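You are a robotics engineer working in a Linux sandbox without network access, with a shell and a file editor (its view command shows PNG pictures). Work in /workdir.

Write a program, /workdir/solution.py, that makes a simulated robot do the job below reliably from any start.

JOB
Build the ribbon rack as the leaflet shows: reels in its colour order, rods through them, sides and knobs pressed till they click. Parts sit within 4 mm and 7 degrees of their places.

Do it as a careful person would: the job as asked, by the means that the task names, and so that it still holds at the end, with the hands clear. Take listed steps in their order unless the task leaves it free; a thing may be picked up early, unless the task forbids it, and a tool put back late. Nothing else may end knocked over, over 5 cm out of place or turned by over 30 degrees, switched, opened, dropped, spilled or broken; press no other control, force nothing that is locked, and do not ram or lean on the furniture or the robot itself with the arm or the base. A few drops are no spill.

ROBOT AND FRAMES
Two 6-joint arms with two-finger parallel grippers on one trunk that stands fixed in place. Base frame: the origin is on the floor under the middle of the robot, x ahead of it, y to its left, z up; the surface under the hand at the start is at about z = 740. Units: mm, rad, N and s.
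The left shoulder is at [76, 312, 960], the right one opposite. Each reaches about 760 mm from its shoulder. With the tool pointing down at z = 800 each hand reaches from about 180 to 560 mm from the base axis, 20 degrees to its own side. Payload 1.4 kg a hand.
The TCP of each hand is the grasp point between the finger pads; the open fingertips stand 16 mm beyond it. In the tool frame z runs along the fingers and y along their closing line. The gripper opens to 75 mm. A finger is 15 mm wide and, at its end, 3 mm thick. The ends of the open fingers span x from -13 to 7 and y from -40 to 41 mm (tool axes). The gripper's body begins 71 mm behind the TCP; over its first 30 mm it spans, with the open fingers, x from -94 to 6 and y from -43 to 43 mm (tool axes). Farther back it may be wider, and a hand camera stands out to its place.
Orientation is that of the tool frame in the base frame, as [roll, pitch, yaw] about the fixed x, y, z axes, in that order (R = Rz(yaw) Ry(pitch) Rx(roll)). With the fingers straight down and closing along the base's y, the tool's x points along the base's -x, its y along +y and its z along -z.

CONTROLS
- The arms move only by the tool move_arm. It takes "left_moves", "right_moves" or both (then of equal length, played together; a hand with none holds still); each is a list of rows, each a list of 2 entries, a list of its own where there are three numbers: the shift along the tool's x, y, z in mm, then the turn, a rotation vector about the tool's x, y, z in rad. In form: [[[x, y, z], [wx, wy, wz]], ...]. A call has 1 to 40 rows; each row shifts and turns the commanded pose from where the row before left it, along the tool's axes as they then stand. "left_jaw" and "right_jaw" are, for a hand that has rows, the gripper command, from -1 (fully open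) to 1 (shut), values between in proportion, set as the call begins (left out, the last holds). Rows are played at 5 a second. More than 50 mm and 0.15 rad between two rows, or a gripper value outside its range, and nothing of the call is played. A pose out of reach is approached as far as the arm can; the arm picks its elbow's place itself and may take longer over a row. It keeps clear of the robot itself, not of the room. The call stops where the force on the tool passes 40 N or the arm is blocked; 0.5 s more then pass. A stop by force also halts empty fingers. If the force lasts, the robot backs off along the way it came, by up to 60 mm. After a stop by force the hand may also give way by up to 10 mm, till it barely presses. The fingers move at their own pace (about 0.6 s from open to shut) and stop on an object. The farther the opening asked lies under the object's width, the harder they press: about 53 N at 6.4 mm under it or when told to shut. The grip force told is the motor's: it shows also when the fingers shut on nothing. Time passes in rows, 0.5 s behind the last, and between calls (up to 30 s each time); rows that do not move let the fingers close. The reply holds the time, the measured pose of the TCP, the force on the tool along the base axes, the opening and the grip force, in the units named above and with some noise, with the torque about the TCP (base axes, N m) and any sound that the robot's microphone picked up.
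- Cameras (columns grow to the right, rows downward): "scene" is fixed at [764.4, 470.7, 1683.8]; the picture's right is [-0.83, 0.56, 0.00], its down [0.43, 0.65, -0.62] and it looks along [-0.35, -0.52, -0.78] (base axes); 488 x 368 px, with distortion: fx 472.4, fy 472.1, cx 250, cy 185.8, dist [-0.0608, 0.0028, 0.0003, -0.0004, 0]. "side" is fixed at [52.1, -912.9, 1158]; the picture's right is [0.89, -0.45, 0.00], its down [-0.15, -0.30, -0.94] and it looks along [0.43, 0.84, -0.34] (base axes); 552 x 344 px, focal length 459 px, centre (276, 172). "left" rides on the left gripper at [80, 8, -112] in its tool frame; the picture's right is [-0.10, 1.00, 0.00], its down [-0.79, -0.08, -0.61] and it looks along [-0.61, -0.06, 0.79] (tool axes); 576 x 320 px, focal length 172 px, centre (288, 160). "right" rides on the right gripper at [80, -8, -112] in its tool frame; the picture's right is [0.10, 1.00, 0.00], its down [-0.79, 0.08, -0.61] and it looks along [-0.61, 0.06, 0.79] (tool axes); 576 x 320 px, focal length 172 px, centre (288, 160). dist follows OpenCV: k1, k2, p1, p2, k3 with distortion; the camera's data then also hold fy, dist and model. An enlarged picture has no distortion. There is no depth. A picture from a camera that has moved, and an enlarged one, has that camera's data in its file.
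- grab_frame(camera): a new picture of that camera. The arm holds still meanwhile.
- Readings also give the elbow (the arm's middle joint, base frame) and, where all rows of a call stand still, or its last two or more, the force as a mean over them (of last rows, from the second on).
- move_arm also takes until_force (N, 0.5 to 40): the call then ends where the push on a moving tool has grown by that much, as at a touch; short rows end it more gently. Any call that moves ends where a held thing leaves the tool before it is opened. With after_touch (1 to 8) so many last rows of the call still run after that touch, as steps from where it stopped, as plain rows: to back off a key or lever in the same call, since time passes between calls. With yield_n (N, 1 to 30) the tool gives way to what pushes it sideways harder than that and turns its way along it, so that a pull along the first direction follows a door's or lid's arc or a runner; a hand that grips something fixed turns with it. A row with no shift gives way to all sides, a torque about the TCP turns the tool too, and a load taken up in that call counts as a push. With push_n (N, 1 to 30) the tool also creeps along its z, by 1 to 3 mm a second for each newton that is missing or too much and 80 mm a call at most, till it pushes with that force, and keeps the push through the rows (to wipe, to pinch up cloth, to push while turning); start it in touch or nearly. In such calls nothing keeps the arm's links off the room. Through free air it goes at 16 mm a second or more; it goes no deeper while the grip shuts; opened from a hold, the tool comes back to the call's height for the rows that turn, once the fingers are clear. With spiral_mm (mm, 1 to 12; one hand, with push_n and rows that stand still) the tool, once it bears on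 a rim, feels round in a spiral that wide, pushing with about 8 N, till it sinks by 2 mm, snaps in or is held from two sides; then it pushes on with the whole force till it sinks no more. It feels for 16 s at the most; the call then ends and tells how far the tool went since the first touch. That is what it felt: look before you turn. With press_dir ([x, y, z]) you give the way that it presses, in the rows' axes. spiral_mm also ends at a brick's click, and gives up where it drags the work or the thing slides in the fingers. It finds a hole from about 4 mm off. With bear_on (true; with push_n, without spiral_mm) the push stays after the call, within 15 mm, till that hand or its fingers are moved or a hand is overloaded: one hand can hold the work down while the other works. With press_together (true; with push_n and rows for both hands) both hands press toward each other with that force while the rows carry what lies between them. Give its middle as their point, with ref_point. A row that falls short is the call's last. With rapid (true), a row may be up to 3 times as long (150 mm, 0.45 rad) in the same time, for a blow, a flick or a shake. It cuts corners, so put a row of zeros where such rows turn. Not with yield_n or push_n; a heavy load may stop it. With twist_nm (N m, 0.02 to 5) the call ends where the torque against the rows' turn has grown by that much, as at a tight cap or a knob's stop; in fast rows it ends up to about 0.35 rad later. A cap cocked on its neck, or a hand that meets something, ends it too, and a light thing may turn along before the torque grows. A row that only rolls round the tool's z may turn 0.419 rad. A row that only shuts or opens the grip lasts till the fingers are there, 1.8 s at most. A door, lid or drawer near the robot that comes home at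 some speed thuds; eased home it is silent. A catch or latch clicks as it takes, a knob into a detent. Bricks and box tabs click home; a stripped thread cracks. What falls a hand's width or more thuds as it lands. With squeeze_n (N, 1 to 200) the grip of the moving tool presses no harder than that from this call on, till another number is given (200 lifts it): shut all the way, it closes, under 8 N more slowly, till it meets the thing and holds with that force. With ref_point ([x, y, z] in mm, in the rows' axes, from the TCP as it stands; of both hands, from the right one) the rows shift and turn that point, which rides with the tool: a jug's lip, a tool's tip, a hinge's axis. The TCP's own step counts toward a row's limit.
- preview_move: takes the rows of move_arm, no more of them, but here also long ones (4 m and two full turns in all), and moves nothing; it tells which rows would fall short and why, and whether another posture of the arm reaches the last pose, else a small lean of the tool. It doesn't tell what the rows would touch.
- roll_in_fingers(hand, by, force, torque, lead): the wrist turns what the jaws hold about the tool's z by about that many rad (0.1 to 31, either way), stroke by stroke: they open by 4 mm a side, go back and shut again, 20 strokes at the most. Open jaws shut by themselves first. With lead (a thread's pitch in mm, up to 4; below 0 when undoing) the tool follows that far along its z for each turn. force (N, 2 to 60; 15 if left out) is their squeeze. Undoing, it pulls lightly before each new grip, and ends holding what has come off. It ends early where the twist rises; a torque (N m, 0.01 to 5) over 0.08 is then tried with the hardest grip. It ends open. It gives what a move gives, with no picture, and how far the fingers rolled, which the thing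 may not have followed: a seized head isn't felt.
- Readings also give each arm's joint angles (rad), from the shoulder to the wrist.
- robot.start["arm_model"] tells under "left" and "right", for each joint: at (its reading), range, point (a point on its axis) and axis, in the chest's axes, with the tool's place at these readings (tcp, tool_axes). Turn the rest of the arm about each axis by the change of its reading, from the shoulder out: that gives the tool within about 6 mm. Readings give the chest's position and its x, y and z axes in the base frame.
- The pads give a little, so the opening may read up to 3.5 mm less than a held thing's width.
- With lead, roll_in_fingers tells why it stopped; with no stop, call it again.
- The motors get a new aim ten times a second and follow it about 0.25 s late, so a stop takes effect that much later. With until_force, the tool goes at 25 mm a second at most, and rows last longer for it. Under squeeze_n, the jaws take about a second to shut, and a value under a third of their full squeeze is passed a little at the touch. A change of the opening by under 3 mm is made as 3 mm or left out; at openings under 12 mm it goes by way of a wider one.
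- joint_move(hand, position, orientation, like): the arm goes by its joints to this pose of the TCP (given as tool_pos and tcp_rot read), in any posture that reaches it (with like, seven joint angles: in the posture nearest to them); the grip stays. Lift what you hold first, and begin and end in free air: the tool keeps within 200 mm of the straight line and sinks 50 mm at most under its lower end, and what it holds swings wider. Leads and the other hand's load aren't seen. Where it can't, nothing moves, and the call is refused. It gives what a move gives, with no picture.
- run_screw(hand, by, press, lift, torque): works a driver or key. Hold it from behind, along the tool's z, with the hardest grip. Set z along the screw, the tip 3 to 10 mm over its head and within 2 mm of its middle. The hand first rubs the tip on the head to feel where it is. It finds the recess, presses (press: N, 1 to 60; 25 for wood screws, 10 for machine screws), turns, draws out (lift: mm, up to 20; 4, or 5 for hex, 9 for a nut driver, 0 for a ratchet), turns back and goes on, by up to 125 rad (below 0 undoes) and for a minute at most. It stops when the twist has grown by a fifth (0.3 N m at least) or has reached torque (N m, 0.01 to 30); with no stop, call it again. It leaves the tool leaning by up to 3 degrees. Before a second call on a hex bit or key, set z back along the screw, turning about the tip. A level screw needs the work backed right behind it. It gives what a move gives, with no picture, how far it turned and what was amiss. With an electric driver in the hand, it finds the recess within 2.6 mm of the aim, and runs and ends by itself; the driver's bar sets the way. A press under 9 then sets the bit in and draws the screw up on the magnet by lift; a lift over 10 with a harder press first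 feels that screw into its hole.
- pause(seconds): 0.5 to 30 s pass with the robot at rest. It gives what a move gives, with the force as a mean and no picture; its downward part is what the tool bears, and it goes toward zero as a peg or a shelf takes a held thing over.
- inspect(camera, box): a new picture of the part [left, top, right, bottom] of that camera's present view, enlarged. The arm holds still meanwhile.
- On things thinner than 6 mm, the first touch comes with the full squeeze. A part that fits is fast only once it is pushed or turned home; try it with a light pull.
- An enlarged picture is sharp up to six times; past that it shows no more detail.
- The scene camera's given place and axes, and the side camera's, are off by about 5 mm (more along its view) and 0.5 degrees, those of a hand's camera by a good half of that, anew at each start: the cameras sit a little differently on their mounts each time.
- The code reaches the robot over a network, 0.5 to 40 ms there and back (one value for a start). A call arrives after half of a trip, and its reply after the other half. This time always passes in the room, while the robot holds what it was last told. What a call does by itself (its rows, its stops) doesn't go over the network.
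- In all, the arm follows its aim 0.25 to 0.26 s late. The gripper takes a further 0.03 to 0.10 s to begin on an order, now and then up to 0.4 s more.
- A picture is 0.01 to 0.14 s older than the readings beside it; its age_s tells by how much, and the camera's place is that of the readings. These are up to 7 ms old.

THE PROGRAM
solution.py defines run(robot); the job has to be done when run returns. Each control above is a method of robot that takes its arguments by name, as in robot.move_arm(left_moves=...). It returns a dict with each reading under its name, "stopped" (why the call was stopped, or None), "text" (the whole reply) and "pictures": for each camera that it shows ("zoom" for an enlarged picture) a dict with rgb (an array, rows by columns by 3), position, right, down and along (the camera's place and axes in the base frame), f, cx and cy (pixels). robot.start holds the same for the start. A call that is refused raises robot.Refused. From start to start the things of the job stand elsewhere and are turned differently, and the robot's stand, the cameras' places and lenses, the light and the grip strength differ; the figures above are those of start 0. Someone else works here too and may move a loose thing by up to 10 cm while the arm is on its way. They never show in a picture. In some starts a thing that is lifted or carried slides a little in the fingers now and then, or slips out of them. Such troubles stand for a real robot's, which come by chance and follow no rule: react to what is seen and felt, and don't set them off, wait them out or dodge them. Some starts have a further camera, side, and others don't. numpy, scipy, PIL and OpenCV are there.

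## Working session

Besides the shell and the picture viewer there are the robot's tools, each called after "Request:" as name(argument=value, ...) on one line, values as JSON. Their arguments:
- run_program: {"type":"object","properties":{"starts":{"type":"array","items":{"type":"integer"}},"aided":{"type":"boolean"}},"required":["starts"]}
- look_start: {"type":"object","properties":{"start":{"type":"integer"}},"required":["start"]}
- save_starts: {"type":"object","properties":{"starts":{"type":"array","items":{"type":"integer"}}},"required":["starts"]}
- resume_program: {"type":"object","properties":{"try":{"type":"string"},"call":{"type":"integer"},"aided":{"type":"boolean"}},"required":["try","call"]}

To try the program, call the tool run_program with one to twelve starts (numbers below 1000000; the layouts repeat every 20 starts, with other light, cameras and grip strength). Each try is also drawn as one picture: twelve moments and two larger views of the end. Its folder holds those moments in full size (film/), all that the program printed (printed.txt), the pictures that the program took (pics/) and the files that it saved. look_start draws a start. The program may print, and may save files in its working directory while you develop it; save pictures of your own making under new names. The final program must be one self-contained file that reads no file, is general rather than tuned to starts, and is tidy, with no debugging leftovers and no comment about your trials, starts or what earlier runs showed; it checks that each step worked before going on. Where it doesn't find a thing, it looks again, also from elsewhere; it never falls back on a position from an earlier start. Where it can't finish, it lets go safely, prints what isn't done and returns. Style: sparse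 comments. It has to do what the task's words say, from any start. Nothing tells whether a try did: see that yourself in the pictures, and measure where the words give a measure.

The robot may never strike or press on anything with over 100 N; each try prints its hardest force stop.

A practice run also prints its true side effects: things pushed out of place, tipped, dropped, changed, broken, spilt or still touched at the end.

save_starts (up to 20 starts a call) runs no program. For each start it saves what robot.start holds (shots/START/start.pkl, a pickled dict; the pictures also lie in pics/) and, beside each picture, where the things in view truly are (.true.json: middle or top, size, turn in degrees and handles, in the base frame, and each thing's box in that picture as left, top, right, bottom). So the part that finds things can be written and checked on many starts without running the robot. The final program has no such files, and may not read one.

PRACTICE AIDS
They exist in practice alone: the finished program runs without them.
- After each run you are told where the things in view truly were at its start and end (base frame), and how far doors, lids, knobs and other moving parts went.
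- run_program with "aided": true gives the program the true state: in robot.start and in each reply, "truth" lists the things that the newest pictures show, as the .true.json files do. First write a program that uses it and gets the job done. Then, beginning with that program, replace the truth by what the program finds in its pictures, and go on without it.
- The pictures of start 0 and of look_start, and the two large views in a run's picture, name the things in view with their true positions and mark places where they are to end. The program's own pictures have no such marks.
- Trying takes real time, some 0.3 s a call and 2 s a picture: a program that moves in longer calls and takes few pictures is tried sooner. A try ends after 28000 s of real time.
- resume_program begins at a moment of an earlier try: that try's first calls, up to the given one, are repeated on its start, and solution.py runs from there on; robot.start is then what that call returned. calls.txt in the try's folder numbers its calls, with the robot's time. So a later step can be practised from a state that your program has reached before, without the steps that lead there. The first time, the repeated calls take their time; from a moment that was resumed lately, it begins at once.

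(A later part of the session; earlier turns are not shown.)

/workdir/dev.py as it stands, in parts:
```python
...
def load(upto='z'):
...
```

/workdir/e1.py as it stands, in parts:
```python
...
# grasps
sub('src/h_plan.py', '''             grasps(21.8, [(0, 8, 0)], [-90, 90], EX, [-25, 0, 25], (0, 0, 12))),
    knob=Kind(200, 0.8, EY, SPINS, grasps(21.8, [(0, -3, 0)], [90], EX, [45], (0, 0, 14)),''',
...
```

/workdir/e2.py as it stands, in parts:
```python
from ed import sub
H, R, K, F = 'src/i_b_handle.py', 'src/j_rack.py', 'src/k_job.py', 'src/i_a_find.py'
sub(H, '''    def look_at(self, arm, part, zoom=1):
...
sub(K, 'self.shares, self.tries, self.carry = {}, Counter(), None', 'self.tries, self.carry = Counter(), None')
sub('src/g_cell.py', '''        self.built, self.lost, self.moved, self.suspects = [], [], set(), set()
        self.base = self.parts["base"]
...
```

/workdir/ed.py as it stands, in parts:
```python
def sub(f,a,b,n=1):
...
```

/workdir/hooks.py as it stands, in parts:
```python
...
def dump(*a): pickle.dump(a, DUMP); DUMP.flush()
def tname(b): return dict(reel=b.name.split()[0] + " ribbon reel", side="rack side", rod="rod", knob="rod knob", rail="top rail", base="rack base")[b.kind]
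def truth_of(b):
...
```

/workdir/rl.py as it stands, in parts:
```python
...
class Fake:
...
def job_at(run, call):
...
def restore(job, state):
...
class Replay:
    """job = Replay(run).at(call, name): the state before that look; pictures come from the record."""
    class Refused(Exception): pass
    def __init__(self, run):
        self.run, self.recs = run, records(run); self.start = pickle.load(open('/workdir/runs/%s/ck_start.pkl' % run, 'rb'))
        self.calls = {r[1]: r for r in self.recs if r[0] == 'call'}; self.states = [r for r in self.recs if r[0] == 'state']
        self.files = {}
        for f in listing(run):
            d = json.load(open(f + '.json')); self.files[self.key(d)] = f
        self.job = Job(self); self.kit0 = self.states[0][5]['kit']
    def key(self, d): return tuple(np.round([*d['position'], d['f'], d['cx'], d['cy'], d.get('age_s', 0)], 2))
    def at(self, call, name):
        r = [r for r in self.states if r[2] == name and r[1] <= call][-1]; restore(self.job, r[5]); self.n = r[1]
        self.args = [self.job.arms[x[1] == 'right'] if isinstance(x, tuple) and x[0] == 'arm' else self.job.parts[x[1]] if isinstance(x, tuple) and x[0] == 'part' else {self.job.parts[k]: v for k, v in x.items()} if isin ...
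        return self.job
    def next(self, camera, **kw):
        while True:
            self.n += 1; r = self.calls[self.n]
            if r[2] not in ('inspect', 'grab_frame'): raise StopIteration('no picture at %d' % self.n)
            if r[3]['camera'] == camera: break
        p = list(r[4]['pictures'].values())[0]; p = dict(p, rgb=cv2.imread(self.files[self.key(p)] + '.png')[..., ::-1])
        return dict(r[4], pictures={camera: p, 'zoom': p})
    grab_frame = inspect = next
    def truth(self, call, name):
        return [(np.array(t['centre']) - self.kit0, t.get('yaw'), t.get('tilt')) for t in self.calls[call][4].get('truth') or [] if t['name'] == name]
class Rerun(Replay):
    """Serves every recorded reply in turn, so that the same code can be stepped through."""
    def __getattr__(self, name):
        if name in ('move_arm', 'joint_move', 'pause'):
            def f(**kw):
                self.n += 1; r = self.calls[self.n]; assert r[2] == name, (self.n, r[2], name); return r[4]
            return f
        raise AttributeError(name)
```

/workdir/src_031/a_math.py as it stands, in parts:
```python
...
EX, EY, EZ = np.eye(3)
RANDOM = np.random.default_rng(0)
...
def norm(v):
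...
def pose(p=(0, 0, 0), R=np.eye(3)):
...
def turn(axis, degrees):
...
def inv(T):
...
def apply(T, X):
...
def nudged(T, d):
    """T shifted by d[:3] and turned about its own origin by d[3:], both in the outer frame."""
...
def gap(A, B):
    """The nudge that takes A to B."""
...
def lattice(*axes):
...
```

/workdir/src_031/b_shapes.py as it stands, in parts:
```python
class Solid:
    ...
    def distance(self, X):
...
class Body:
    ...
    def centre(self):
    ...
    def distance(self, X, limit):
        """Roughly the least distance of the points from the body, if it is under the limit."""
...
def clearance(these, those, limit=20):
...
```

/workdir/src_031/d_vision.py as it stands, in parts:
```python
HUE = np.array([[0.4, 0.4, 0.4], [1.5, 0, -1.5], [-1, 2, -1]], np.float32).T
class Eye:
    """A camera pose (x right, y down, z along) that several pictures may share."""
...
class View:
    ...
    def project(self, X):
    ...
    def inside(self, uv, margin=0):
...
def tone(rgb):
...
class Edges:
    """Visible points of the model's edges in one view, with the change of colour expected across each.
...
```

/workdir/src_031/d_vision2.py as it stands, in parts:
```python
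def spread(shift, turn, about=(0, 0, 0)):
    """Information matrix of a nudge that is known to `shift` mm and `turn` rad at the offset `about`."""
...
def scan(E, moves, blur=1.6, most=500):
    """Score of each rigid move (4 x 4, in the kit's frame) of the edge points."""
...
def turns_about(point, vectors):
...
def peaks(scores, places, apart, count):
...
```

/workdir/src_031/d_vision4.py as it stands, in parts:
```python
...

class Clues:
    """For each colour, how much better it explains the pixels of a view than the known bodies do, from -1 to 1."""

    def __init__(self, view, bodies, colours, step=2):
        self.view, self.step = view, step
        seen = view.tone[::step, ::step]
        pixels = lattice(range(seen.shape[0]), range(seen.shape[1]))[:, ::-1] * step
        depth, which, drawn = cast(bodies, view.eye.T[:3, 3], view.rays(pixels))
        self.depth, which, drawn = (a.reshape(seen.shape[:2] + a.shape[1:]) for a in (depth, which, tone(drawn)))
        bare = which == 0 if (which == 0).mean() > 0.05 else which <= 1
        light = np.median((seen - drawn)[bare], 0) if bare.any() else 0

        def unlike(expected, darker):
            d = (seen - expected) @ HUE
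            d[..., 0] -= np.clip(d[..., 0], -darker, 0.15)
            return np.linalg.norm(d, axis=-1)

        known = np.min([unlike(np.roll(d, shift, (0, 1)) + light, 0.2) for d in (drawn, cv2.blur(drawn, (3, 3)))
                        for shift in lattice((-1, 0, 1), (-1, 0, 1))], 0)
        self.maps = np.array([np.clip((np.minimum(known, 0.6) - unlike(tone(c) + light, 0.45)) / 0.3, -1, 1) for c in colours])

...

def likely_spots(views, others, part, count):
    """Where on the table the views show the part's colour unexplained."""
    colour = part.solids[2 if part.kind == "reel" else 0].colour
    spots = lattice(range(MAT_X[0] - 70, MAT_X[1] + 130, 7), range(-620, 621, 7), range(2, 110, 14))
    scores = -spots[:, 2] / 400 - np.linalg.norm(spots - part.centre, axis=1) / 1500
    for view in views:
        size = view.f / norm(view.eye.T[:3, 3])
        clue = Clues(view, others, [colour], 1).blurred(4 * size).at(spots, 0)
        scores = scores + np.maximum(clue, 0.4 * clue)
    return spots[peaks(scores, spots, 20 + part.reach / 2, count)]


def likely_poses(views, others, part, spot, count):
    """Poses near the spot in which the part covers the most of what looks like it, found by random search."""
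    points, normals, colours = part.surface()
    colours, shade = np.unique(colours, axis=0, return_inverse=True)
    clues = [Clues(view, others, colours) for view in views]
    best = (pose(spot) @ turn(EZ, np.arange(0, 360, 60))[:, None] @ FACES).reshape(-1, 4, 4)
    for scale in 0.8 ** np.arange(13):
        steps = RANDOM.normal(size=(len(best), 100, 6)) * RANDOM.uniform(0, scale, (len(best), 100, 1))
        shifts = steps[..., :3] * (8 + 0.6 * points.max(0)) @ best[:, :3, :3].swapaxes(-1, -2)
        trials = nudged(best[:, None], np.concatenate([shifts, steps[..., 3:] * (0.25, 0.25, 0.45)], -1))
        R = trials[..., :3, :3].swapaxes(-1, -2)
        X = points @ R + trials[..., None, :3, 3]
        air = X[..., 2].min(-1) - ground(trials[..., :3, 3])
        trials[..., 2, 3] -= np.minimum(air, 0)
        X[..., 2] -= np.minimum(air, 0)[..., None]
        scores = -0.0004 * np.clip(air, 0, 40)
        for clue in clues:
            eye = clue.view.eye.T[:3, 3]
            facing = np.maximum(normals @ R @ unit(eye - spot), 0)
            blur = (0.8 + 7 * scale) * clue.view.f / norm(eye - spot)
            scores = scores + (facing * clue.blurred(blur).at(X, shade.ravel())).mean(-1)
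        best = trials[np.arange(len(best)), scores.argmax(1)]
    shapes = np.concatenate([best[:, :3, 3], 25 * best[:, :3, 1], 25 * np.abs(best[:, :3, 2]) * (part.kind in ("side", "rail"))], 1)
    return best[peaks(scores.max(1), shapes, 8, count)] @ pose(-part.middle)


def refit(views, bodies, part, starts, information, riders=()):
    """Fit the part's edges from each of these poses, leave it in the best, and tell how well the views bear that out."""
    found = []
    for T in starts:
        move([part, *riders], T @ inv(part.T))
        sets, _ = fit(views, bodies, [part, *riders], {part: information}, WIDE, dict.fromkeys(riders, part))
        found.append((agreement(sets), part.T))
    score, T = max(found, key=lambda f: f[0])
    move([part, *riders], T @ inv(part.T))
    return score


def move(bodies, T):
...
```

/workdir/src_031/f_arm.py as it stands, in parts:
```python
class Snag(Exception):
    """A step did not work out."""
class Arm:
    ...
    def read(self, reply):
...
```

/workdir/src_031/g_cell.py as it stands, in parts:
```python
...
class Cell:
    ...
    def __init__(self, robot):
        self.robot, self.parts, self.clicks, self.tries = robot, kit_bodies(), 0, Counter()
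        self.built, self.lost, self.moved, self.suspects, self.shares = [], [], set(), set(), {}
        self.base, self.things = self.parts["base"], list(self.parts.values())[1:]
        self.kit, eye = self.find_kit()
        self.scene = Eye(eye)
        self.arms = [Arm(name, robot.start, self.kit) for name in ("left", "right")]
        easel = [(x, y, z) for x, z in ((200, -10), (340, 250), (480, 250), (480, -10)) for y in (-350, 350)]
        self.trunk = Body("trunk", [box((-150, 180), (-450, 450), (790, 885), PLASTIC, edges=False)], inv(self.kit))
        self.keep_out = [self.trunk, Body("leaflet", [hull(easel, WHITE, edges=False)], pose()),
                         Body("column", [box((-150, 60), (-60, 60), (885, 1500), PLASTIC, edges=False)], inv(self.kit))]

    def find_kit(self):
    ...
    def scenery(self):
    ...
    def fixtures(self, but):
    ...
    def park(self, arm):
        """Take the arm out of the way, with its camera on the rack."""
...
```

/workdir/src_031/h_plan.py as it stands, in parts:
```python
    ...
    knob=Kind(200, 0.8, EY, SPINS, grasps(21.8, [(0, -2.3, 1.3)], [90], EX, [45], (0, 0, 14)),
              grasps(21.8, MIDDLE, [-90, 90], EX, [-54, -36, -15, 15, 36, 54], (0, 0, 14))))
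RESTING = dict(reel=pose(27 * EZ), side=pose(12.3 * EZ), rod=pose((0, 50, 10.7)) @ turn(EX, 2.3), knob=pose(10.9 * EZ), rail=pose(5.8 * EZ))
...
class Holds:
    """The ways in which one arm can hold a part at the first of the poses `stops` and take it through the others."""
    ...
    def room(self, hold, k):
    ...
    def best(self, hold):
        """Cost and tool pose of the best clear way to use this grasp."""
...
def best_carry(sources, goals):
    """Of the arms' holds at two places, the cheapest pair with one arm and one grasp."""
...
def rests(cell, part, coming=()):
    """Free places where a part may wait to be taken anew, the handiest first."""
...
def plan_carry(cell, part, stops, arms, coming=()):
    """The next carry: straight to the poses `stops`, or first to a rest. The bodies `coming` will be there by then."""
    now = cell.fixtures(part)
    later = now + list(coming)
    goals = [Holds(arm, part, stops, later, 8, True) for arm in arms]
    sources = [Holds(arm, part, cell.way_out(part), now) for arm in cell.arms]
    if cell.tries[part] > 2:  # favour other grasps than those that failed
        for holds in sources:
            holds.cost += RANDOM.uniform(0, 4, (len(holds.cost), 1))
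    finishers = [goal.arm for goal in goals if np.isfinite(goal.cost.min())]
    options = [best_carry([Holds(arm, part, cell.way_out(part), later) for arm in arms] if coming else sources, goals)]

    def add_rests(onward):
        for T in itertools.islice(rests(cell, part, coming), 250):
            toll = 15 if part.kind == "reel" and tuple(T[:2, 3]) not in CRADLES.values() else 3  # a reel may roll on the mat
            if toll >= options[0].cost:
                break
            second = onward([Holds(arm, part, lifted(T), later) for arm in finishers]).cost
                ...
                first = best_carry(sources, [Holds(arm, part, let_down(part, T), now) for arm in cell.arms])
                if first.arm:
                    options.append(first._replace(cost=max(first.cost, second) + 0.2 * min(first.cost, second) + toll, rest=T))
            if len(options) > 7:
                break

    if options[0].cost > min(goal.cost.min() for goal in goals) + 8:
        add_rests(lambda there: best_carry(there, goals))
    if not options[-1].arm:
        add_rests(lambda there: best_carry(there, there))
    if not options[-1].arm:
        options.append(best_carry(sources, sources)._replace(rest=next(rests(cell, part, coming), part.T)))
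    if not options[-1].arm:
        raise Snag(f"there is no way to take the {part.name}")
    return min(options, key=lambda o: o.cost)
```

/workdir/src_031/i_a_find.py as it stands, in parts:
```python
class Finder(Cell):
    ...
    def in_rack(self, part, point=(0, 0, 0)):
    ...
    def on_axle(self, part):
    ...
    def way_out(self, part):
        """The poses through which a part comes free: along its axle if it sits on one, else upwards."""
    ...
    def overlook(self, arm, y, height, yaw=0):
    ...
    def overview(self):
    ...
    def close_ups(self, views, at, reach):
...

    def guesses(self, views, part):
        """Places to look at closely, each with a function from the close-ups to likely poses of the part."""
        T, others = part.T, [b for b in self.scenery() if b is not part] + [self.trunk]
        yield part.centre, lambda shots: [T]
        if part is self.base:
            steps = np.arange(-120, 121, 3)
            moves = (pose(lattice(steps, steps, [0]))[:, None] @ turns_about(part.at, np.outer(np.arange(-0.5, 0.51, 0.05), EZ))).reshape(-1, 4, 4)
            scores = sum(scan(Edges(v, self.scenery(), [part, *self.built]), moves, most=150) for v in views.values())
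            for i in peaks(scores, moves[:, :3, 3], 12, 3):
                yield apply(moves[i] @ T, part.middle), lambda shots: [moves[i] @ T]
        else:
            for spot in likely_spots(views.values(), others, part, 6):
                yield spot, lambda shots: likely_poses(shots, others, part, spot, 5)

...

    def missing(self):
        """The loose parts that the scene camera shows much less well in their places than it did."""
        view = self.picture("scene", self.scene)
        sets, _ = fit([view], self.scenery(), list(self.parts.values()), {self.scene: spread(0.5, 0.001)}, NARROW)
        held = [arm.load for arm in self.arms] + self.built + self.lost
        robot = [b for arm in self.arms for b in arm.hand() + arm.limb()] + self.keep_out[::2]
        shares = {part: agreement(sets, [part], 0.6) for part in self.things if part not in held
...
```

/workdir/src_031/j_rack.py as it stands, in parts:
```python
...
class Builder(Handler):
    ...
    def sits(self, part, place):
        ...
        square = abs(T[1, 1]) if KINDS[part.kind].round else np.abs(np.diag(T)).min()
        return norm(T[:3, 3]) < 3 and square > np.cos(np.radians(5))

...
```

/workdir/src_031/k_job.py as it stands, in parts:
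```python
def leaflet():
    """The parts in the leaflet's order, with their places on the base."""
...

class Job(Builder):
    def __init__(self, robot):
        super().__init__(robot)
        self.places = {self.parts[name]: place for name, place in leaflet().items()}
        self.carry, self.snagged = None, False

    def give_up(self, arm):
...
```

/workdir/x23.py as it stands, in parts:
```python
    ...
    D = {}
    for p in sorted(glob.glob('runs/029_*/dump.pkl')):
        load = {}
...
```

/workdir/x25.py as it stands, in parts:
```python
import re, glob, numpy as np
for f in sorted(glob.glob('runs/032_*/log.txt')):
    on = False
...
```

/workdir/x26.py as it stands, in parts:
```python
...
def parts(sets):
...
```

```bash
cd /workdir; export OMP_NUM_THREADS=1 OPENBLAS_NUM_THREADS=1; cat > x32.py <<'E'
from rl import *
job = job_at('032_start85', 542); part = job.parts['right knob']; print(job.kit[:3, 3], part.T)
print([(b.name, b.at) for b in job.parts.values() if norm(b.at - part.at) < 100])
for arm in job.arms:
    H = Holds(arm, part, job.way_out(part), job.fixtures(part))
    for j in range(len(H.cost)):
        ks = np.flatnonzero(np.isfinite(H.cost[j]))
        if len(ks):
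            rooms = [H.room(j, k) for k in ks]; k = ks[np.argmax(rooms)]
            print(arm.name, j, len(ks), 'best', H.best(j)[0], 'maxroom %.1f' % max(rooms), H.tools[j, k][:3, 2].round(2).tolist(), H.tools[j, k][:3, 1].round(2).tolist(),'cost %.1f' % H.cost[j, k])
E
python3 x32.py; cat t27.py
```

```text
[ 405.1 -142.4  744.8] [[  0.1  -0.0   1.0 122.1]
 [  1.0  -0.0  -0.1 -72.4]
 [  0.0   1.0   0.0   8.6]
 [  0.0   0.0   0.0   1.0]]
[('rail', array([145.0,   0.0,  14.0])), ('pink reel', array([ 45.4, -39.3,  45.3])), ('right knob', array([122.1, -72.4,   8.6]))]
left 8 5 best inf maxroom -5.1 [0.31, -0.74, -0.59] [0.93, 0.37, 0.01] cost 6.8
right 1 8 best inf maxroom -0.8 [-0.11, 0.59, -0.8] [0.98, 0.2, 0.01] cost 2.6
right 2 7 best inf maxroom -14.2 [0.26, 0.78, -0.57] [0.95, -0.31, 0.01] cost 3.6
right 7 21 best inf maxroom -0.1 [0.37, 0.47, -0.8] [-0.79, 0.62, 0.0] cost 2.2
right 8 18 best inf maxroom -0.6 [0.39, 0.72, -0.57] [-0.88, 0.47, -0.0] cost 3.6
from devlib import *
import multiprocessing as mp
# dropped parts: is there a chain of carries from a random resting pose to the rack?
np.set_printoptions(suppress=True, linewidth=200, precision=0, floatmode='fixed')
class R: pass
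LIE = dict(reel=[pose(10.7 * EZ) @ turn(EX, 90), pose(10.7 * EZ) @ turn(EX, -90), pose(27 * EZ)], side=[pose((0, 35, 5.9)) @ turn(EX, 90)],
           rod=[RESTING['rod']], knob=[pose(10.9 * EZ), pose(10 * EZ) @ turn(EX, 90), pose(10 * EZ) @ turn(EX, -90)], rail=[pose(5.8 * EZ), pose(10.8 * EZ) @ turn(EY, 90)])
def one(a):
    seed, kind = a; rng = np.random.default_rng(seed); s = rng.choice([0, 0, 0, 2, 2, 4, 7, 8, 11, 17, 18])
    r = R(); r.start = pickle.load(open(f'shots/{s}/start.pkl', 'rb')); c = Job(r); t = time.time()
    part = [p for p in c.places if p.kind == kind]; part = part[rng.integers(len(part))]
    for p, T in c.places.items():
        if p is part: break
        p.T = T; c.built.append(p)
    home = part.centre; blocks = Body("blocks", c.parts["mat"].solids[2:], pose())
    for _ in range(500):
        k = rng.integers(len(LIE[kind])); xy = home[:2] * rng.uniform(0.2, 1) + rng.normal(size=2) * 45
        part.T = pose(np.r_[xy, 0]) @ turn(EZ, rng.uniform(0, 360)) @ LIE[kind][k]
        if (ground(apply(part.T, part.skin)) == 0).all() and clearance([part], [b for b in c.parts.values() if b not in (part, c.parts['mat'])] + [blocks], 1) > 0.5: break
    if kind == 'side':
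        others = [b for b in c.parts.values() if b not in (part, c.parts['mat'])] + [blocks]
        while True:
            g = rng.choice([-1, 1]); y = np.sign(home[1]) * rng.uniform(130, 375)
            part.T = pose((35 * abs(y) / 375 + rng.normal() * 10, y, 5.9)) @ turn(EZ, rng.normal() * 15) @ turn(EX, 90 * g) @ pose(12 * EZ)
            while clearance([part], others, 1) < 0.2: part.T = nudged(part.T, EZ)
            k = int(part.T[1, 2] > 0)
            if part.at[2] < 32: break
    o = 'z%.0f ' % part.at[2] + '%d s%d %s lie%d %s near %.0f: ' % (seed, s, part.name, k, part.centre[:2], clearance([part], [b for b in c.parts.values() if b not in (part, c.parts['mat'])], 50)); ok = False
    for _ in range(4):
        try: k = plan_carry(c, part, way_in(part, c.places[part]), c.arms[1:] if kind == 'knob' else c.arms)
        except Snag: o += 'NONE'; break
        o += k.arm.name[0] + '%.0f' % k.cost + ('>(%d,%d,%d)>' % (*k.rest[:2, 3], np.degrees(np.arctan2(k.rest[1, 0], k.rest[0, 0]))) if k.rest is not None else '')
        if k.rest is None: ok = True; break
        part.T = k.rest
    return ok, o + ' %.0fs' % (time.time() - t)
if __name__ == '__main__':
    kind = sys.argv[1]; seeds = range(int(sys.argv[2])) if len(sys.argv) == 3 else map(int, sys.argv[2:])
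    with mp.Pool(2) as pool:
        res = pool.map(one, [(s, kind) for s in seeds], 1)
    for ok, o in res: print('ok ' if ok else 'BAD', o)
    print(kind, sum(ok for ok, _ in res), '/', len(res))
```

```bash
cd /workdir; export OMP_NUM_THREADS=1 OPENBLAS_NUM_THREADS=1; cat > x33.py <<'E'
from rl import *
import os
# collect view sets from recorded finds: overview + the close-up sets, with the model state and the truth
out = []
for d in sorted(glob.glob('runs/03[012]_*') + glob.glob('runs/029_*')):
    run = os.path.basename(d)
    if 'find ' not in open(d + '/log.txt').read(): continue
    try: R = Rerun(run)
    except Exception as e: print(run, e); continue
    seen = set()
    for s in R.states:
        if s[2] != 'find' or s[3][0][1] in seen: continue
        seen.add(s[3][0][1])
        job = R.at(s[1], 'find'); part = R.args[0]
        n = s[1]
        while R.calls[n + 1][2] == 'move_arm': n += 1
        if n != s[1]: print(run, 'moves first'); continue
        try: views = job.overview()
        except Exception as e: print(run, 'ERR', repr(e)); continue
        tr = R.truth(R.n, dict(reel=part.name.split()[0] + " ribbon reel", side="rack side", rod="rod", knob="rod knob", rail="top rail", base="rack base")[part.kind])
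        zooms = []
        while R.calls.get(R.n + 1, [0,0,0])[2] == 'inspect':
            cam = R.calls[R.n + 1][3]['camera']; p = R.next(cam)['pictures']['zoom']
            if cam in views: zooms.append((cam, p))
        print(run, s[1], part.name, part.centre, [t[0] for t in tr], list(views), len(zooms), flush=True)
        out.append(dict(run=run, call=s[1], part=part.name, truth=tr, eyes={c: v.eye.T for c, v in views.items()}, zooms=zooms,
                        whole={c: dict(rgb=v.rgb, f=v.f, cx=v.centre[0] + .5, cy=v.centre[1] + .5) for c, v in views.items()}, state=s[5], start=R.start))
pickle.dump(out, open('finds.pkl', 'wb'))
E
time python3 x33.py
```

```text
029_start53 24 rail [145.0   0.0  14.0] [array([139.5, -48.0,  14.0])] ['scene', 'left', 'right'] 6
029_start54 23 rail [145.0   0.0  14.0] [array([132.5, -23.0,  14.0])] ['scene', 'left', 'right'] 6
029_start55 709 rail [ -86.5 -345.6    6.0] [array([ -30.5, -331.0,    6.0])] ['scene', 'left', 'right'] 6
029_start57 413 green reel [-44.9 -39.4  45.2] [array([-47.5, -48.0,  43.0])] ['scene', 'left', 'right'] 6Traceback (most recent call last):
  File "/workdir/x33.py", line 20, in <module>
    tr = R.truth(R.n, dict(reel=part.name.split()[0] + " ribbon reel", side="rack side", rod="rod", knob="rod knob", rail="top rail", base="rack base")[part.kind])
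  File "/workdir/rl.py", line 54, in truth
    return [(np.array(t['centre']) - self.kit0, t.get('yaw'), t.get('tilt')) for t in self.calls[call][4].get('truth') or [] if t['name'] == name]
             ~~~~~~~~~~~~~~~~~~~~~~^~~~~~~~~~~
TypeError: unsupported operand type(s) for -: 'float' and 'NoneType'

real	0m9.790s
user	0m8.313s
sys	0m0.290s
```

```bash
cd /workdir; export OMP_NUM_THREADS=1 OPENBLAS_NUM_THREADS=1; sed -i "s/^    seen = set()/    seen = set(); R.kit0 = next((s[5]['kit'] for s in R.states if s[5]['kit'] is not None), None)\n    if R.kit0 is None: print(run, 'no kit'); continue/" x33.py; time python3 x33.py
```

```text
029_start53 24 rail [145.0   0.0  14.0] [array([139.5, -48.0,  14.0])] ['scene', 'left', 'right'] 6
029_start54 23 rail [145.0   0.0  14.0] [array([132.5, -23.0,  14.0])] ['scene', 'left', 'right'] 6
029_start55 709 rail [ -86.5 -345.6    6.0] [array([ -30.5, -331.0,    6.0])] ['scene', 'left', 'right'] 6
029_start57 413 green reel [-44.9 -39.4  45.2] [array([-47.5, -48.0,  43.0])] ['scene', 'left', 'right'] 6
029_start58 no kit
029_start59 698 left knob [  60.9 -110.2    7.5] [array([  60.5, -108.0,   10.0]), array([-42.5, -80.0,  44.0])] ['scene', 'left', 'right'] 3
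029_start64 24 rail [145.0   0.0  14.0] [array([153.5, -53.0,  13.0])] ['scene', 'left', 'right'] 6
029_start66 24 rail [145.0   0.0  14.0] [array([-134.5, -159.0,   -4.0])] ['scene', 'left', 'right'] 6
030_start65 163 orange reel [-43.8 166.1  77.4] [array([-45.5, 170.0,  28.0])] ['scene', 'left', 'right'] 6
030_start72 112 teal reel [ 45.7  57.2 101.2] [array([ 56.5, 133.0,  10.0])] ['scene', 'left', 'right'] 6
030_start78 no kit
032_start80 229 left side [ 55.6 245.5 128.3] [array([ 27.5, 247.0,  48.0]), array([  35.5, -375.0,   48.0])] ['scene', 'left', 'right'] 6
032_start82 264 right side [  59.0 -279.5  123.8] [array([ 0.5, 60.0, 53.0]), array([  57.5, -280.0,   48.0])] ['scene', 'left', 'right'] 9
032_start84 24 rail [145.0   0.0  14.0] [array([153.5, -53.0,  13.0])] ['scene', 'left', 'right'] 6
032_start84 422 left rod [ 48.7 227.4  57.6] [array([ 66.5, 241.0,   8.0]), array([  35.5, -305.0,   19.0])] ['scene', 'left', 'right'] 6
032_start85 501 right knob [ 57.0 -41.0 118.5] [array([ 35.5, 200.0,  11.0]), array([123.5, -74.0,  10.0])] ['scene', 'left', 'right'] 21
032_start88 93 blue reel [ 93.3 -78.6 127.0] [array([ 118.5, -116.0,   10.0])] ['scene', 'left', 'right'] 6
032_start88 333 green reel [-54.5 -63.6 102.9] [array([ -51.5, -104.0,   21.0])] ['scene', 'left', 'right'] 6
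032_start91 65 purple reel [ -10.3 -131.8  132.1] [array([  -7.5, -172.0,   16.0])] ['scene', 'left', 'right'] 6
032_start91 440 right rod [165.4  77.7 136.4] [array([45.5,  3.0, 44.0]), array([148.5, 106.0,   8.0])] ['scene', 'left', 'right'] 20
032_start93 24 rail [145.0   0.0  14.0] [array([139.5, -48.0,  14.0])] ['scene', 'left', 'right'] 6
032_start93 215 yellow reel [-45.0  -8.3  50.8] [array([-43.5, -14.0,  45.0])] ['scene', 'left', 'right'] 18
032_start98 24 rail [145.0   0.0  14.0] [array([122.5, -35.0,  11.0])] ['scene', 'left', 'right'] 6
real	0m39.035s
user	0m34.593s
sys	0m1.355s
```

```bash
cd /workdir; export OMP_NUM_THREADS=1 OPENBLAS_NUM_THREADS=1; cat > t28.py <<'E'
from rl import *
import multiprocessing as mp
# colour search on recorded views: every part in view is taken for lost in turn
F = pickle.load(open('finds.pkl', 'rb'))
def setup(f):
    job = Job(Fake(f['start'])); restore(job, f['state']); eyes = {c: Eye(T) for c, T in f['eyes'].items()}
    views = {c: View(p, eyes[c]) for c, p in f['whole'].items()}; sets = [[]]
    for c, p in f['zooms']:
        if any(v.eye is eyes[c] for v in sets[-1]) or (sets[-1] and list(eyes).index(c) < list(eyes.values()).index(sets[-1][-1].eye)): sets.append([])
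        sets[-1].append(View(p, eyes[c]))
    return job, views, sets
def one(i):
    f = F[i]; job, views, sets = setup(f); lost = job.parts[f['part']]; rng = np.random.default_rng(i); out = []
    truth = min((t[0] for t in f['truth']), key=lambda t: norm(t - lost.centre) + 1000 * any(norm(t - b.centre) < 10 for b in job.things if b is not lost))
    for part in job.things[1:]:
        if part is not lost and (part.kind in ('side', 'rod', 'knob') and part in job.built or any(a.load is part for a in job.arms)): continue
        T, at = part.T, truth if part is lost else part.centre
        shots = next((s for s in sets if sum(bool(v.inside(v.project(at)[0], 0.8 * part.reach * v.f / v.project(at)[1])) for v in s) >= 2), None)
        if shots is None: continue
        others = [b for b in job.scenery() if b is not part and b is not lost] + [job.trunk]
        if part is not lost: part.T = nudged(T, np.r_[rng.normal(size=2) * 40, 60])
        spots = likely_spots(views.values(), others + job.keep_out[1:2] * EASEL, part, 6); d = np.linalg.norm(spots - at, axis=1); hit = np.flatnonzero(d < 15 + 0.7 * part.reach)
        spot = spots[hit[0]] if len(hit) else at + 8
        score = refit(shots, others + [part], part, likely_poses(shots, others, part, spot, 5), spread(4, 0.1))
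        out.append((f['run'][4:], part.name + '*' * (part is lost), hit[0] if len(hit) else 9, norm(part.centre - at), score)); part.T = T
    return out
EASEL = 0
if __name__ == '__main__':
    t0 = time.time()
    with mp.Pool(2) as pool: res = sum(pool.map(one, range(len(F)), 1), [])
    for r in res:
        if r[2] > 1 or r[3] > 5 or r[4] < 0.5: print('%s %s rank %d err %.0f score %.2f' % r)
    print(len(res), 'rank0', sum(r[2] == 0 for r in res), 'unranked', sum(r[2] == 9 for r in res), 'posed', sum(r[3] < 5 for r in res), 'time %.0f' % (time.time() - t0))
E
time python3 t28.py
```

```text
start53 red reel rank 5 err 2 score 0.92
start53 teal reel rank 2 err 13 score 0.22
start53 right knob rank 9 err 1 score 0.81
start54 red reel rank 9 err 1 score 0.88
start54 teal reel rank 2 err 1 score 0.90
start54 yellow reel rank 0 err 21 score 0.13
start54 left knob rank 3 err 1 score 0.80
start54 right knob rank 9 err 1 score 0.68
start55 purple reel rank 0 err 37 score 0.33
start55 pink reel rank 1 err 6 score 0.09
start57 red reel rank 0 err 23 score 0.11
start57 blue reel rank 0 err 23 score 0.62
start57 purple reel rank 0 err 19 score 0.33
start57 teal reel rank 0 err 44 score 0.19
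start57 yellow reel rank 9 err 31 score 0.36
start57 orange reel rank 0 err 4 score 0.20
start57 pink reel rank 0 err 22 score 0.78
start57 right knob rank 9 err 2 score 0.72
start59 purple reel rank 0 err 38 score 0.12
start59 pink reel rank 1 err 25 score 0.16
start59 left knob* rank 4 err 2 score 0.50
start64 rail* rank 2 err 2 score 0.75
start64 red reel rank 9 err 2 score 0.89
start64 teal reel rank 5 err 1 score 0.91
start64 right knob rank 4 err 1 score 0.82
start66 rail* rank 2 err 1 score 0.82
start66 red reel rank 9 err 2 score 0.85
start66 blue reel rank 0 err 6 score 0.62
start66 teal reel rank 9 err 1 score 0.87
start66 right knob rank 4 err 1 score 0.84
start65 left knob rank 4 err 1 score 0.69
start72 blue reel rank 0 err 30 score 0.20
start72 purple reel rank 0 err 2 score 0.21
start72 pink reel rank 0 err 1 score 0.36
start80 red reel rank 0 err 26 score 0.26
start80 blue reel rank 0 err 39 score 0.24
start80 purple reel rank 0 err 24 score 0.45
start80 green reel rank 0 err 24 score 0.74
start80 teal reel rank 0 err 41 score 0.27
start80 yellow reel rank 0 err 25 score 0.43
start80 orange reel rank 0 err 28 score 0.32
start80 pink reel rank 0 err 25 score 0.65
start80 left rod rank 1 err 4 score 0.32
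start80 left knob rank 9 err 46 score 0.13
start82 red reel rank 0 err 21 score 0.00
start82 blue reel rank 0 err 22 score 0.33
start82 purple reel rank 0 err 37 score 0.47
start82 green reel rank 0 err 24 score 0.65
start82 teal reel rank 0 err 22 score 0.00
start82 yellow reel rank 0 err 43 score 0.12
start82 orange reel rank 0 err 34 score 0.65
start82 right rod rank 0 err 49 score 0.23
start82 right knob rank 9 err 1 score 0.73
start84 rail* rank 2 err 1 score 0.77
start84 red reel rank 9 err 1 score 0.85
start84 yellow reel rank 0 err 12 score 0.31
start84 right knob rank 9 err 1 score 0.82
start84 red reel rank 0 err 96 score 0.44
start84 blue reel rank 0 err 28 score 0.48
start84 purple reel rank 0 err 32 score 0.44
start84 green reel rank 0 err 21 score 0.44
start84 teal reel rank 0 err 78 score 0.20
start84 yellow reel rank 0 err 19 score 0.26
start84 orange reel rank 0 err 13 score 0.28
start84 pink reel rank 1 err 23 score 0.25
start84 left knob rank 3 err 3 score 0.59
start85 right knob* rank 9 err 1 score 0.57
start88 blue reel* rank 9 err 2 score 0.88
start88 purple reel rank 0 err 4 score 0.35
start88 right knob rank 4 err 2 score 0.76
start88 red reel rank 9 err 32 score 0.48
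start88 yellow reel rank 0 err 36 score 0.42
start88 orange reel rank 0 err 17 score 0.40
start88 right knob rank 9 err 1 score 0.70
start91 red reel rank 9 err 6 score 0.42
start91 purple reel* rank 2 err 1 score 0.82
start91 right knob rank 2 err 1 score 0.66
start91 red reel rank 0 err 29 score 0.14
start91 blue reel rank 0 err 26 score 0.52
start91 purple reel rank 0 err 37 score 0.24
start91 green reel rank 0 err 28 score 0.21
start91 teal reel rank 0 err 24 score 0.36
start91 yellow reel rank 0 err 21 score 0.29
start91 orange reel rank 0 err 17 score 0.34
start91 pink reel rank 1 err 22 score 0.11
start91 left knob rank 9 err 1 score 0.80
start91 right rod* rank 1 err 1 score 0.46
start91 right knob rank 9 err 3 score 0.53
start93 red reel rank 9 err 2 score 0.92
start93 teal reel rank 2 err 17 score 0.18
start93 right knob rank 9 err 1 score 0.80
start93 blue reel rank 0 err 27 score 0.33
start93 purple reel rank 0 err 21 score 0.24
start93 teal reel rank 0 err 35 score 0.26
start93 yellow reel* rank 0 err 28 score 0.19
start93 orange reel rank 0 err 6 score 0.19
start93 pink reel rank 0 err 37 score 0.19
start98 rail* rank 2 err 2 score 0.79
start98 red reel rank 9 err 7 score 0.22
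start98 teal reel rank 2 err 1 score 0.90
start98 yellow reel rank 2 err 14 score 0.35
start98 right knob rank 9 err 1 score 0.81
141 rank0 85 unranked 23 posed 80 time 232
real	3m52.543s
user	7m4.134s
sys	0m15.063s
```

```bash
cd /workdir; export OMP_NUM_THREADS=1 OPENBLAS_NUM_THREADS=1; python3 - <<'E'
from ed import sub
f='src/d_vision4.py'
sub(f, '''            d[..., 0] -= np.clip(d[..., 0], -darker, 0.15)
            return np.linalg.norm(d, axis=-1)

        known = np.min([unlike(np.roll(d, shift, (0, 1)) + light, 0.2) for d''', '''            tint = expected @ HUE * (0, 1, 1)
            richer = (d * tint).sum(-1, keepdims=True) / ((tint ** 2).sum(-1, keepdims=True) + 0.2)
            d -= np.clip(richer, -0.1, 0.7) * tint
            d[..., 0] -= np.clip(d[..., 0], -darker, 0.15)
            return np.linalg.norm(d, axis=-1)

        known = np.min([unlike(np.roll(d, shift, (0, 1)), 0.2) for d''')
sub(f, "d = (seen - expected) @ HUE", "d = (seen - light - expected) @ HUE")
sub(f, "unlike(tone(c) + light, 0.45)", "unlike(tone(c), 0.45)")
sub(f, '''class Clues:''', '''def taken(bodies, X):
    """Which of the points lie well inside one of the bodies."""
    inside = np.zeros(len(X), bool)
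    for body in bodies:
        local = apply(inv(body.T), X)
        for solid in body.solids:
            near = np.flatnonzero((np.abs(local - solid.mid) < solid.half).all(1))
            inside[near] |= solid.distance(local[near]) < -2
    return inside


class Clues:''')
sub(f, '''def likely_spots(views, others, part, count):
    """Where on the table the views show the part's colour unexplained."""''', '''def likely_spots(views, others, part, count, barred):
    """Where on the table, outside the bodies `barred`, the views show the part's colour unexplained."""''')
sub(f, '''    scores = -spots[:, 2] / 400''', '''    spots = spots[~taken(barred, spots)]
    scores = -spots[:, 2] / 400''')
sub(f, '''    best = (pose(spot) @ turn(EZ''', '''    cells = np.arange(-30, 31) * 4
    blocked = taken(others, spot + lattice(cells, cells, cells))
    best = (pose(spot) @ turn(EZ''')
sub(f, '''        scores = -0.0004 * np.clip(air, 0, 40)
''', '''        cell = np.clip(np.rint((X - spot) / 4).astype(int) + 30, 0, 60) @ (61 ** 2, 61, 1)
        scores = -0.0004 * np.clip(air, 0, 40) - 0.5 * blocked[cell].mean(-1)
''')
E
sed -i 's/others + job.keep_out\[1:2\] \* EASEL, part, 6)/others, part, 6, job.keep_out)/' t28.py; time python3 t28.py
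```

```text
start53 red reel rank 9 err 2 score 0.91
start53 right knob rank 9 err 1 score 0.82
start54 red reel rank 9 err 1 score 0.87
start54 teal reel rank 2 err 1 score 0.91
start54 yellow reel rank 0 err 12 score 0.18
start54 left knob rank 4 err 1 score 0.83
start54 right knob rank 9 err 1 score 0.70
start55 purple reel rank 0 err 6 score 0.63
start55 pink reel rank 9 err 2 score 0.21
start57 blue reel rank 0 err 61 score 0.10
start57 purple reel rank 0 err 14 score 0.65
start57 teal reel rank 0 err 58 score 0.13
start57 yellow reel rank 9 err 20 score 0.28
start57 right knob rank 9 err 2 score 0.78
start59 purple reel rank 0 err 5 score 0.59
start59 pink reel rank 9 err 5 score 0.44
start64 red reel rank 9 err 1 score 0.89
start66 red reel rank 9 err 2 score 0.87
start66 blue reel rank 0 err 7 score 0.66
start65 left knob rank 2 err 1 score 0.69
start72 pink reel rank 4 err 1 score 0.67
start80 red reel rank 0 err 9 score 0.19
start80 blue reel rank 0 err 16 score 0.62
start80 purple reel rank 0 err 9 score 0.48
start80 green reel rank 0 err 7 score 0.87
start80 yellow reel rank 0 err 9 score 0.62
start80 orange reel rank 0 err 144 score 0.00
start80 left rod rank 0 err 67 score 0.22
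start80 left knob rank 5 err 45 score 0.16
start82 purple reel rank 0 err 7 score 0.67
start82 green reel rank 0 err 6 score 0.82
start82 right rod rank 0 err 48 score 0.22
start82 right knob rank 9 err 1 score 0.63
start84 red reel rank 9 err 1 score 0.86
start84 yellow reel rank 0 err 14 score 0.32
start84 right knob rank 9 err 1 score 0.85
start84 orange reel rank 0 err 77 score 0.56
start84 pink reel rank 9 err 7 score 0.37
start84 left knob rank 3 err 1 score 0.73
start85 right knob* rank 9 err 3 score 0.44
start88 red reel rank 9 err 2 score 0.83
start88 blue reel* rank 9 err 2 score 0.88
start88 right knob rank 3 err 1 score 0.75
start88 red reel rank 9 err 2 score 0.72
start88 yellow reel rank 0 err 9 score 0.16
start88 right knob rank 9 err 1 score 0.73
start91 red reel rank 9 err 2 score 0.76
start91 purple reel* rank 2 err 1 score 0.83
start91 yellow reel rank 0 err 6 score 0.47
start91 pink reel rank 9 err 3 score 0.57
start91 left knob rank 2 err 1 score 0.74
start91 right rod* rank 0 err 0 score 0.46
start91 right knob rank 2 err 1 score 0.74
start93 red reel rank 9 err 2 score 0.94
start93 teal reel rank 2 err 14 score 0.26
start93 right knob rank 3 err 1 score 0.81
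start93 red reel rank 0 err 15 score 0.21
start93 blue reel rank 0 err 8 score 0.47
start93 teal reel rank 0 err 9 score 0.35
start93 orange reel rank 0 err 6 score 0.25
start98 red reel rank 9 err 1 score 0.92
start98 yellow reel rank 2 err 11 score 0.29
start98 right knob rank 9 err 2 score 0.67
141 rank0 97 unranked 24 posed 111 time 345
real	5m45.898s
user	10m36.108s
sys	0m19.312s
```

```bash
cd /workdir; export OMP_NUM_THREADS=1 OPENBLAS_NUM_THREADS=1; python3 - <<'E'
from ed import sub
f='src/d_vision4.py'
sub(f, '''def refit(views''', '''def poses_near(views, bodies, part, T):
    """The pose T, and the two shifts of it at which the part's edges answer best."""
    part.T, steps = T, np.arange(-14, 15, 2)
    shifts = lattice(steps, steps, steps)
    scores = sum(scan(Edges(view, bodies, [part]), pose(shifts), 3, 120) for view in views)
    return [T, *nudged(T, shifts[peaks(scores, shifts, 5, 2)])]


def refit(views''')
f='src/i_a_find.py'
s=open(f).read()
a=s.index("    def guesses("); b=s.index("    def missing(")
s=s[:a]+'''    def guesses(self, views, part, hints):
        """Spots to look at closely, each with a function from the close-ups to likely poses of the part."""
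        start, others = part.T, [b for b in self.scenery() if b is not part] + [self.trunk]
        if part is self.base:
            yield part.centre, lambda shots: [start]
            steps = np.arange(-120, 121, 3)
            turns = turns_about(part.at, np.outer(np.arange(-0.5, 0.51, 0.05), EZ))
            moves = (pose(lattice(steps, steps, [0]))[:, None] @ turns).reshape(-1, 4, 4)
            scores = sum(scan(Edges(v, self.scenery(), [part, *self.built]), moves, most=150) for v in views.values())
            for i in peaks(scores, moves[:, :3, 3], 12, 3):
                yield apply(moves[i] @ start, part.middle), lambda shots: [moves[i] @ start]
            return
        place = self.base.T @ self.places[part]
        for T in hints + [place] * (norm(gap(start, place)[:3]) < 100):
            yield apply(T, part.middle), lambda shots: poses_near(shots, self.scenery(), part, T)
        for spot in likely_spots(views.values(), others, part, 6, self.keep_out):
            yield spot, lambda shots: likely_poses(shots, others, part, spot, 5)

    def can_lie(self, part):
        """Whether the part is borne by something, and cuts into nothing that it does not fit into."""
        room = clearance([part], self.fixtures(part), 7)
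        homing = part is self.base or self.on_axle(part) or norm(self.in_rack(part) - self.places[part][:3, 3]) < 14
        return room < 7 and (room > -4.5 or homing)

    def find(self, part):
        """Look for the part from one pair of places after another; tell whether it was found."""
        riders, start, best = self.built if part is self.base else [], part.T, (0, part.T)
        information = spread((8, 8, 0.02), (0.0003, 0.0003, 0.1)) if part is self.base else spread(4, 0.1)
        for y in (None, 300, 110):
            for arm, side in zip(self.arms, (1, -1)):
                self.park(arm) if y is None else self.overlook(arm, side * y, 210)
            views = self.overview()
            for spot, poses in self.guesses(views, part, [best[1]] + [start] * (y is not None)):
                shots = self.close_ups(views, spot, 1.3 * part.reach)
                if shots:
                    score = refit(shots, self.scenery(), part, poses(shots), information, riders)
                    best = max(best, (score * (1 if self.can_lie(part) else 0.6), part.T), key=lambda b: b[0])
                    move([part, *riders], start @ inv(part.T))
                if best[0] > SURE:
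                    break
            if best[0] > SURE:
                break
        if best[0] > LIKELY:
            move([part, *riders], best[1] @ inv(part.T))
            self.moved.add(part)
        return best[0] > LIKELY

'''+s[b:]
s = "SURE, LIKELY = 0.58, 0.4\n\n\n" + s
open(f,'w').write(s)

f='src/k_job.py'
s=open(f).read()
a=s.index("class Job(")
leaf=s[:a].rstrip()+"\n"
s=s[a:].replace('''        self.places = {self.parts[name]: place for name, place in leaflet().items()}
''','')
open(f,'w').write(s)
open('src/c_kit.py','a').write("\n\n"+leaf) if open('src/c_kit.py').read().endswith("\n") else open('src/c_kit.py','a').write("\n\n\n"+leaf)
sub('src/g_cell.py', '''        self.kit, eye = self.find_kit()
''','''        self.places = {self.parts[name]: place for name, place in leaflet().items()}
        self.kit, eye = self.find_kit()
''')
sub('src/j_rack.py', "return norm(T[:3, 3]) < 3 and square > np.cos(np.radians(5))", "return norm(T[:2, 3]) < 4.5 and abs(T[2, 3]) < 3 and square > np.cos(np.radians(5.5))")
sub('src/h_plan.py', '''    if cell.tries[part] > 2:  # favour other grasps than those that failed
        for holds in sources:
            holds.cost += RANDOM.uniform(0, 4, (len(holds.cost), 1))
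''', '''    if cell.tries[part] > 2:  # favour other grasps than those that failed, and make do with less room
        for holds in sources:
            holds.cost += RANDOM.uniform(0, 4, (len(holds.cost), 1))
            holds.leeway = min(cell.tries[part] - 2, 4)
''')
sub('src/h_plan.py', '''    if not options[-1].arm:
        raise Snag(f"there is no way''', '''    if not options[-1].arm:
        if cell.tries[part] % 3 == 0:
            cell.suspects.add(part)
        raise Snag(f"there is no way''')
sub('src/h_plan.py', "[-54, -36, -15, 15, 36, 54], (0, 0, 14))", "[-90, -72, -54, -36, -15, 15, 36, 54, 72, 90], (0, 0, 14))")
E
tail -15 src/c_kit.py; sed -n '/def room(self/,/return least/p' src/h_plan.py
```

```text
        bodies += [Body(word + " side", side_solids(), pose((STORE_X, g * 375, 12.5)), "side"),
                   Body(word + " rod", rod_solids(), pose((STORE_X - 66, g * 305, 19), rot(EZ * np.pi / 2)), "rod"),
                   Body(word + " knob", knob_solids(), pose((STORE_X, g * 200, 10.8)), "knob")]
    return {b.name: b for b in bodies}


def leaflet():
    """The parts in the leaflet's order, with their places on the base."""
    back, front = ("teal", "blue", "purple", "pink"), ("red", "orange", "yellow", "green")
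    steps = [(f"{c} reel", pose((ROW, (k - 1.5) * PITCH, AXLE)) @ turn(EZ, 180)) for k, c in enumerate(back[::-1])]
    steps += [(f"{c} reel", pose((-ROW, (1.5 - k) * PITCH, AXLE))) for k, c in enumerate(front)]
    steps += [("left side", pose((0, SIDE_Y, DECK))), ("right side", pose((0, -SIDE_Y, DECK))),
              ("left rod", pose((ROW, HEAD_Y, AXLE))), ("right rod", pose((-ROW, HEAD_Y, AXLE))),
              ("right knob", pose((-ROW, KNOB_Y, AXLE))), ("left knob", pose((ROW, KNOB_Y, AXLE))), ("rail", pose((0, 0, RAIL_Z)))]
    return dict(steps)
    def room(self, hold, k):
        arm, width = self.arm, self.widths[hold]
        least = clearance(arm.hand(self.tools[hold, k], width)[:2], self.obstacles, 7.5) + 0.5
        for offset, posture in zip(self.way, self.postures[hold, k]):
            if least > 0:
                *fingers, palm = arm.hand(offset @ self.tools[hold, k], min(width + self.spare, WIDEST))
                least = clearance(fingers, self.obstacles, least)
                least = clearance([palm] + arm.limb(posture)[1:], self.obstacles, least + 7) - 7
        return least + self.leeway
```

```bash
cd /workdir; export OMP_NUM_THREADS=1 OPENBLAS_NUM_THREADS=1; python3 - <<'E'
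from ed import sub
sub('src/h_plan.py', '''    if cell.tries[part] > 2:  # favour other grasps than those that failed, and make do with less room
        for holds in sources:
            holds.cost += RANDOM.uniform(0, 4, (len(holds.cost), 1))
            holds.leeway = min(cell.tries[part] - 2, 4)
''', '''    if cell.tries[part] > 2:  # favour other grasps than those that failed
        for holds in sources:
            holds.cost += RANDOM.uniform(0, 4, (len(holds.cost), 1))
''')
sub('src/h_plan.py', '''    if not options[-1].arm:
        options.append(best_carry(sources, sources)._replace(rest=next(rests(cell, part, coming), part.T)))
''', '''    for leeway in range(min(cell.tries[part], 4) + 1):  # at a pinch, any grasp, with ever less room
        if not options[-1].arm:
            for holds in sources:
                holds.leeway, holds.checked = leeway, {}
            options.append(best_carry(sources, sources)._replace(rest=next(rests(cell, part, coming), part.T)))
''')
sub('src/h_plan.py', "            if least > 0:\n                *fingers", "            if least + self.leeway > 1.5:\n                *fingers")
sub('src/i_a_find.py', '''        homing = part is self.base or self.on_axle(part) or norm(self.in_rack(part) - self.places[part][:3, 3]) < 14
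        return room < 7 and (room > -4.5 or homing)
''', '''        if part.kind in ("side", "rail") and norm(self.in_rack(part) - self.places[part][:3, 3]) < 14:
            return True
        return part is self.base or self.on_axle(part) or -4.5 < clearance([part], self.fixtures(part), 7) < 7
''')
sub('src/i_a_find.py', '''        room = clearance([part], self.fixtures(part), 7)
''', '')
E
cat > t29.py <<'E'
from t28 import *
import devlib
def one(i):
    f = F[i]; job, views, sets = setup(f); lost = job.parts[f['part']]; log = []
    truth = min((t[0] for t in f['truth']), key=lambda t: norm(t - lost.centre) + 1000 * any(norm(t - b.centre) < 10 for b in job.things if b is not lost))
    job.park = lambda arm: None; job.overlook = lambda *a: None; job.overview = lambda: views
    def picture(camera, eye, at, zoom):
        c = [v for s in sets for v in s if v.eye is eye and v.inside(v.project(at)[0], 80)]
        if c: return min(c, key=lambda v: norm(v.project(at)[0] - v.size / 2))
        w = views[camera]; uv = w.project(at)[0]; M = np.array([[zoom, 0, w.size[0] / 2 - zoom * uv[0]], [0, zoom, w.size[1] / 2 - zoom * uv[1]]]); c = M @ np.r_[w.centre, 1] + .5
        return View(dict(rgb=cv2.warpAffine(w.rgb, M, tuple(int(x) for x in w.size), flags=cv2.INTER_CUBIC), f=w.f * zoom, cx=c[0], cy=c[1]), eye)
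    job.picture = picture; G = Job.find.__globals__; old = G.setdefault('_refit', G['refit'])
    def refit(v, b, p, *a): r = old(v, b, p, *a); log.append('%.2f%s(%.0f)' % (r, '' if job.can_lie(p) else '!', norm(p.centre - truth))); return r
    G['refit'] = refit; t = time.time(); ok = job.find(lost)
    return '%s %s %s err %.1f %.0fs: %s' % (f['run'], lost.name, ok, norm(lost.centre - truth), time.time() - t, ' '.join(log))
if __name__ == '__main__':
    with mp.Pool(2) as pool:
        for r in pool.imap(one, range(len(F))): print(r, flush=True)
E
time python3 t29.py
```

```text
029_start53 rail True err 1.8 5s: 0.16!(35) 0.85(2)
029_start54 rail True err 5.1 0s: 0.64(5)
029_start55 rail True err 2.1 5s: 0.10!(55) 0.70(2)
029_start57 green reel True err 1.2 5s: 0.20!(8) 0.20!(8) 0.79(1)
029_start59 left knob True err 2.2 0s: 0.68(2)
029_start64 rail True err 2.2 5s: 0.23!(39) 0.74(2)
029_start66 rail True err 1.2 5s: 0.18!(334) 0.82(1)
030_start65 orange reel True err 1.5 8s: 0.10!(53) 0.14(4) 0.88(1)
030_start72 teal reel True err 0.9 5s: 0.20!(108) 0.29!(115) 0.91(1)
032_start80 left side True err 1.2 5s: 0.14!(80) 0.83(1)
032_start82 right side True err 1.1 5s: 0.12!(66) 0.68(1)
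032_start84 rail True err 1.0 8s: 0.28(39) 0.24(75) 0.80(1)
032_start84 left rod True err 1.0 5s: 0.09!(53) 0.71(1)
032_start85 right knob False err 131.4 56s: 0.17(124) 0.10(176) 0.13(176) 0.17!(107) 0.20!(117) 0.11(645) 0.10(191) 0.24(131) 0.17(124) 0.13(177) 0.17(178) 0.20!(106) 0.23!(104) 0.13(649) 0.13!(194) 0.26(131) 0.17(124) 0.13(176) 0.11(178) 0.22!(112) 0.21!(110) 0.14(649) 0.12!(195)
032_start88 blue reel True err 1.8 8s: 0.04!(118) 0.27!(125) 0.89(2)
032_start88 green reel True err 1.2 5s: 0.11!(95) 0.22!(63) 0.88(1)
032_start91 purple reel True err 0.8 11s: 0.09!(132) 0.20!(171) 0.18!(173) 0.83(1)
032_start91 right rod True err 0.5 50s: 0.12!(127) 0.42(0) 0.42(0) 0.34!(358) 0.46!(358) 0.30!(328) 0.08(358) 0.44(0) 0.12!(127) 0.41(1) 0.40(0) 0.27!(363) 0.35(38) 0.42!(338) 0.13!(534) 0.44(0) 0.12!(127) 0.42(1) 0.41(0) 0.32!(354) 0.44!(363) 0.29!(295) 0.08!(442)
032_start93 rail True err 1.3 4s: 0.16(35) 0.80(1)
032_start93 yellow reel True err 1.6 0s: 0.84(2)
032_start98 rail True err 1.4 6s: 0.16!(32) 0.28!(191) 0.83(1)
real	1m55.406s
user	3m34.482s
sys	0m2.851s
```

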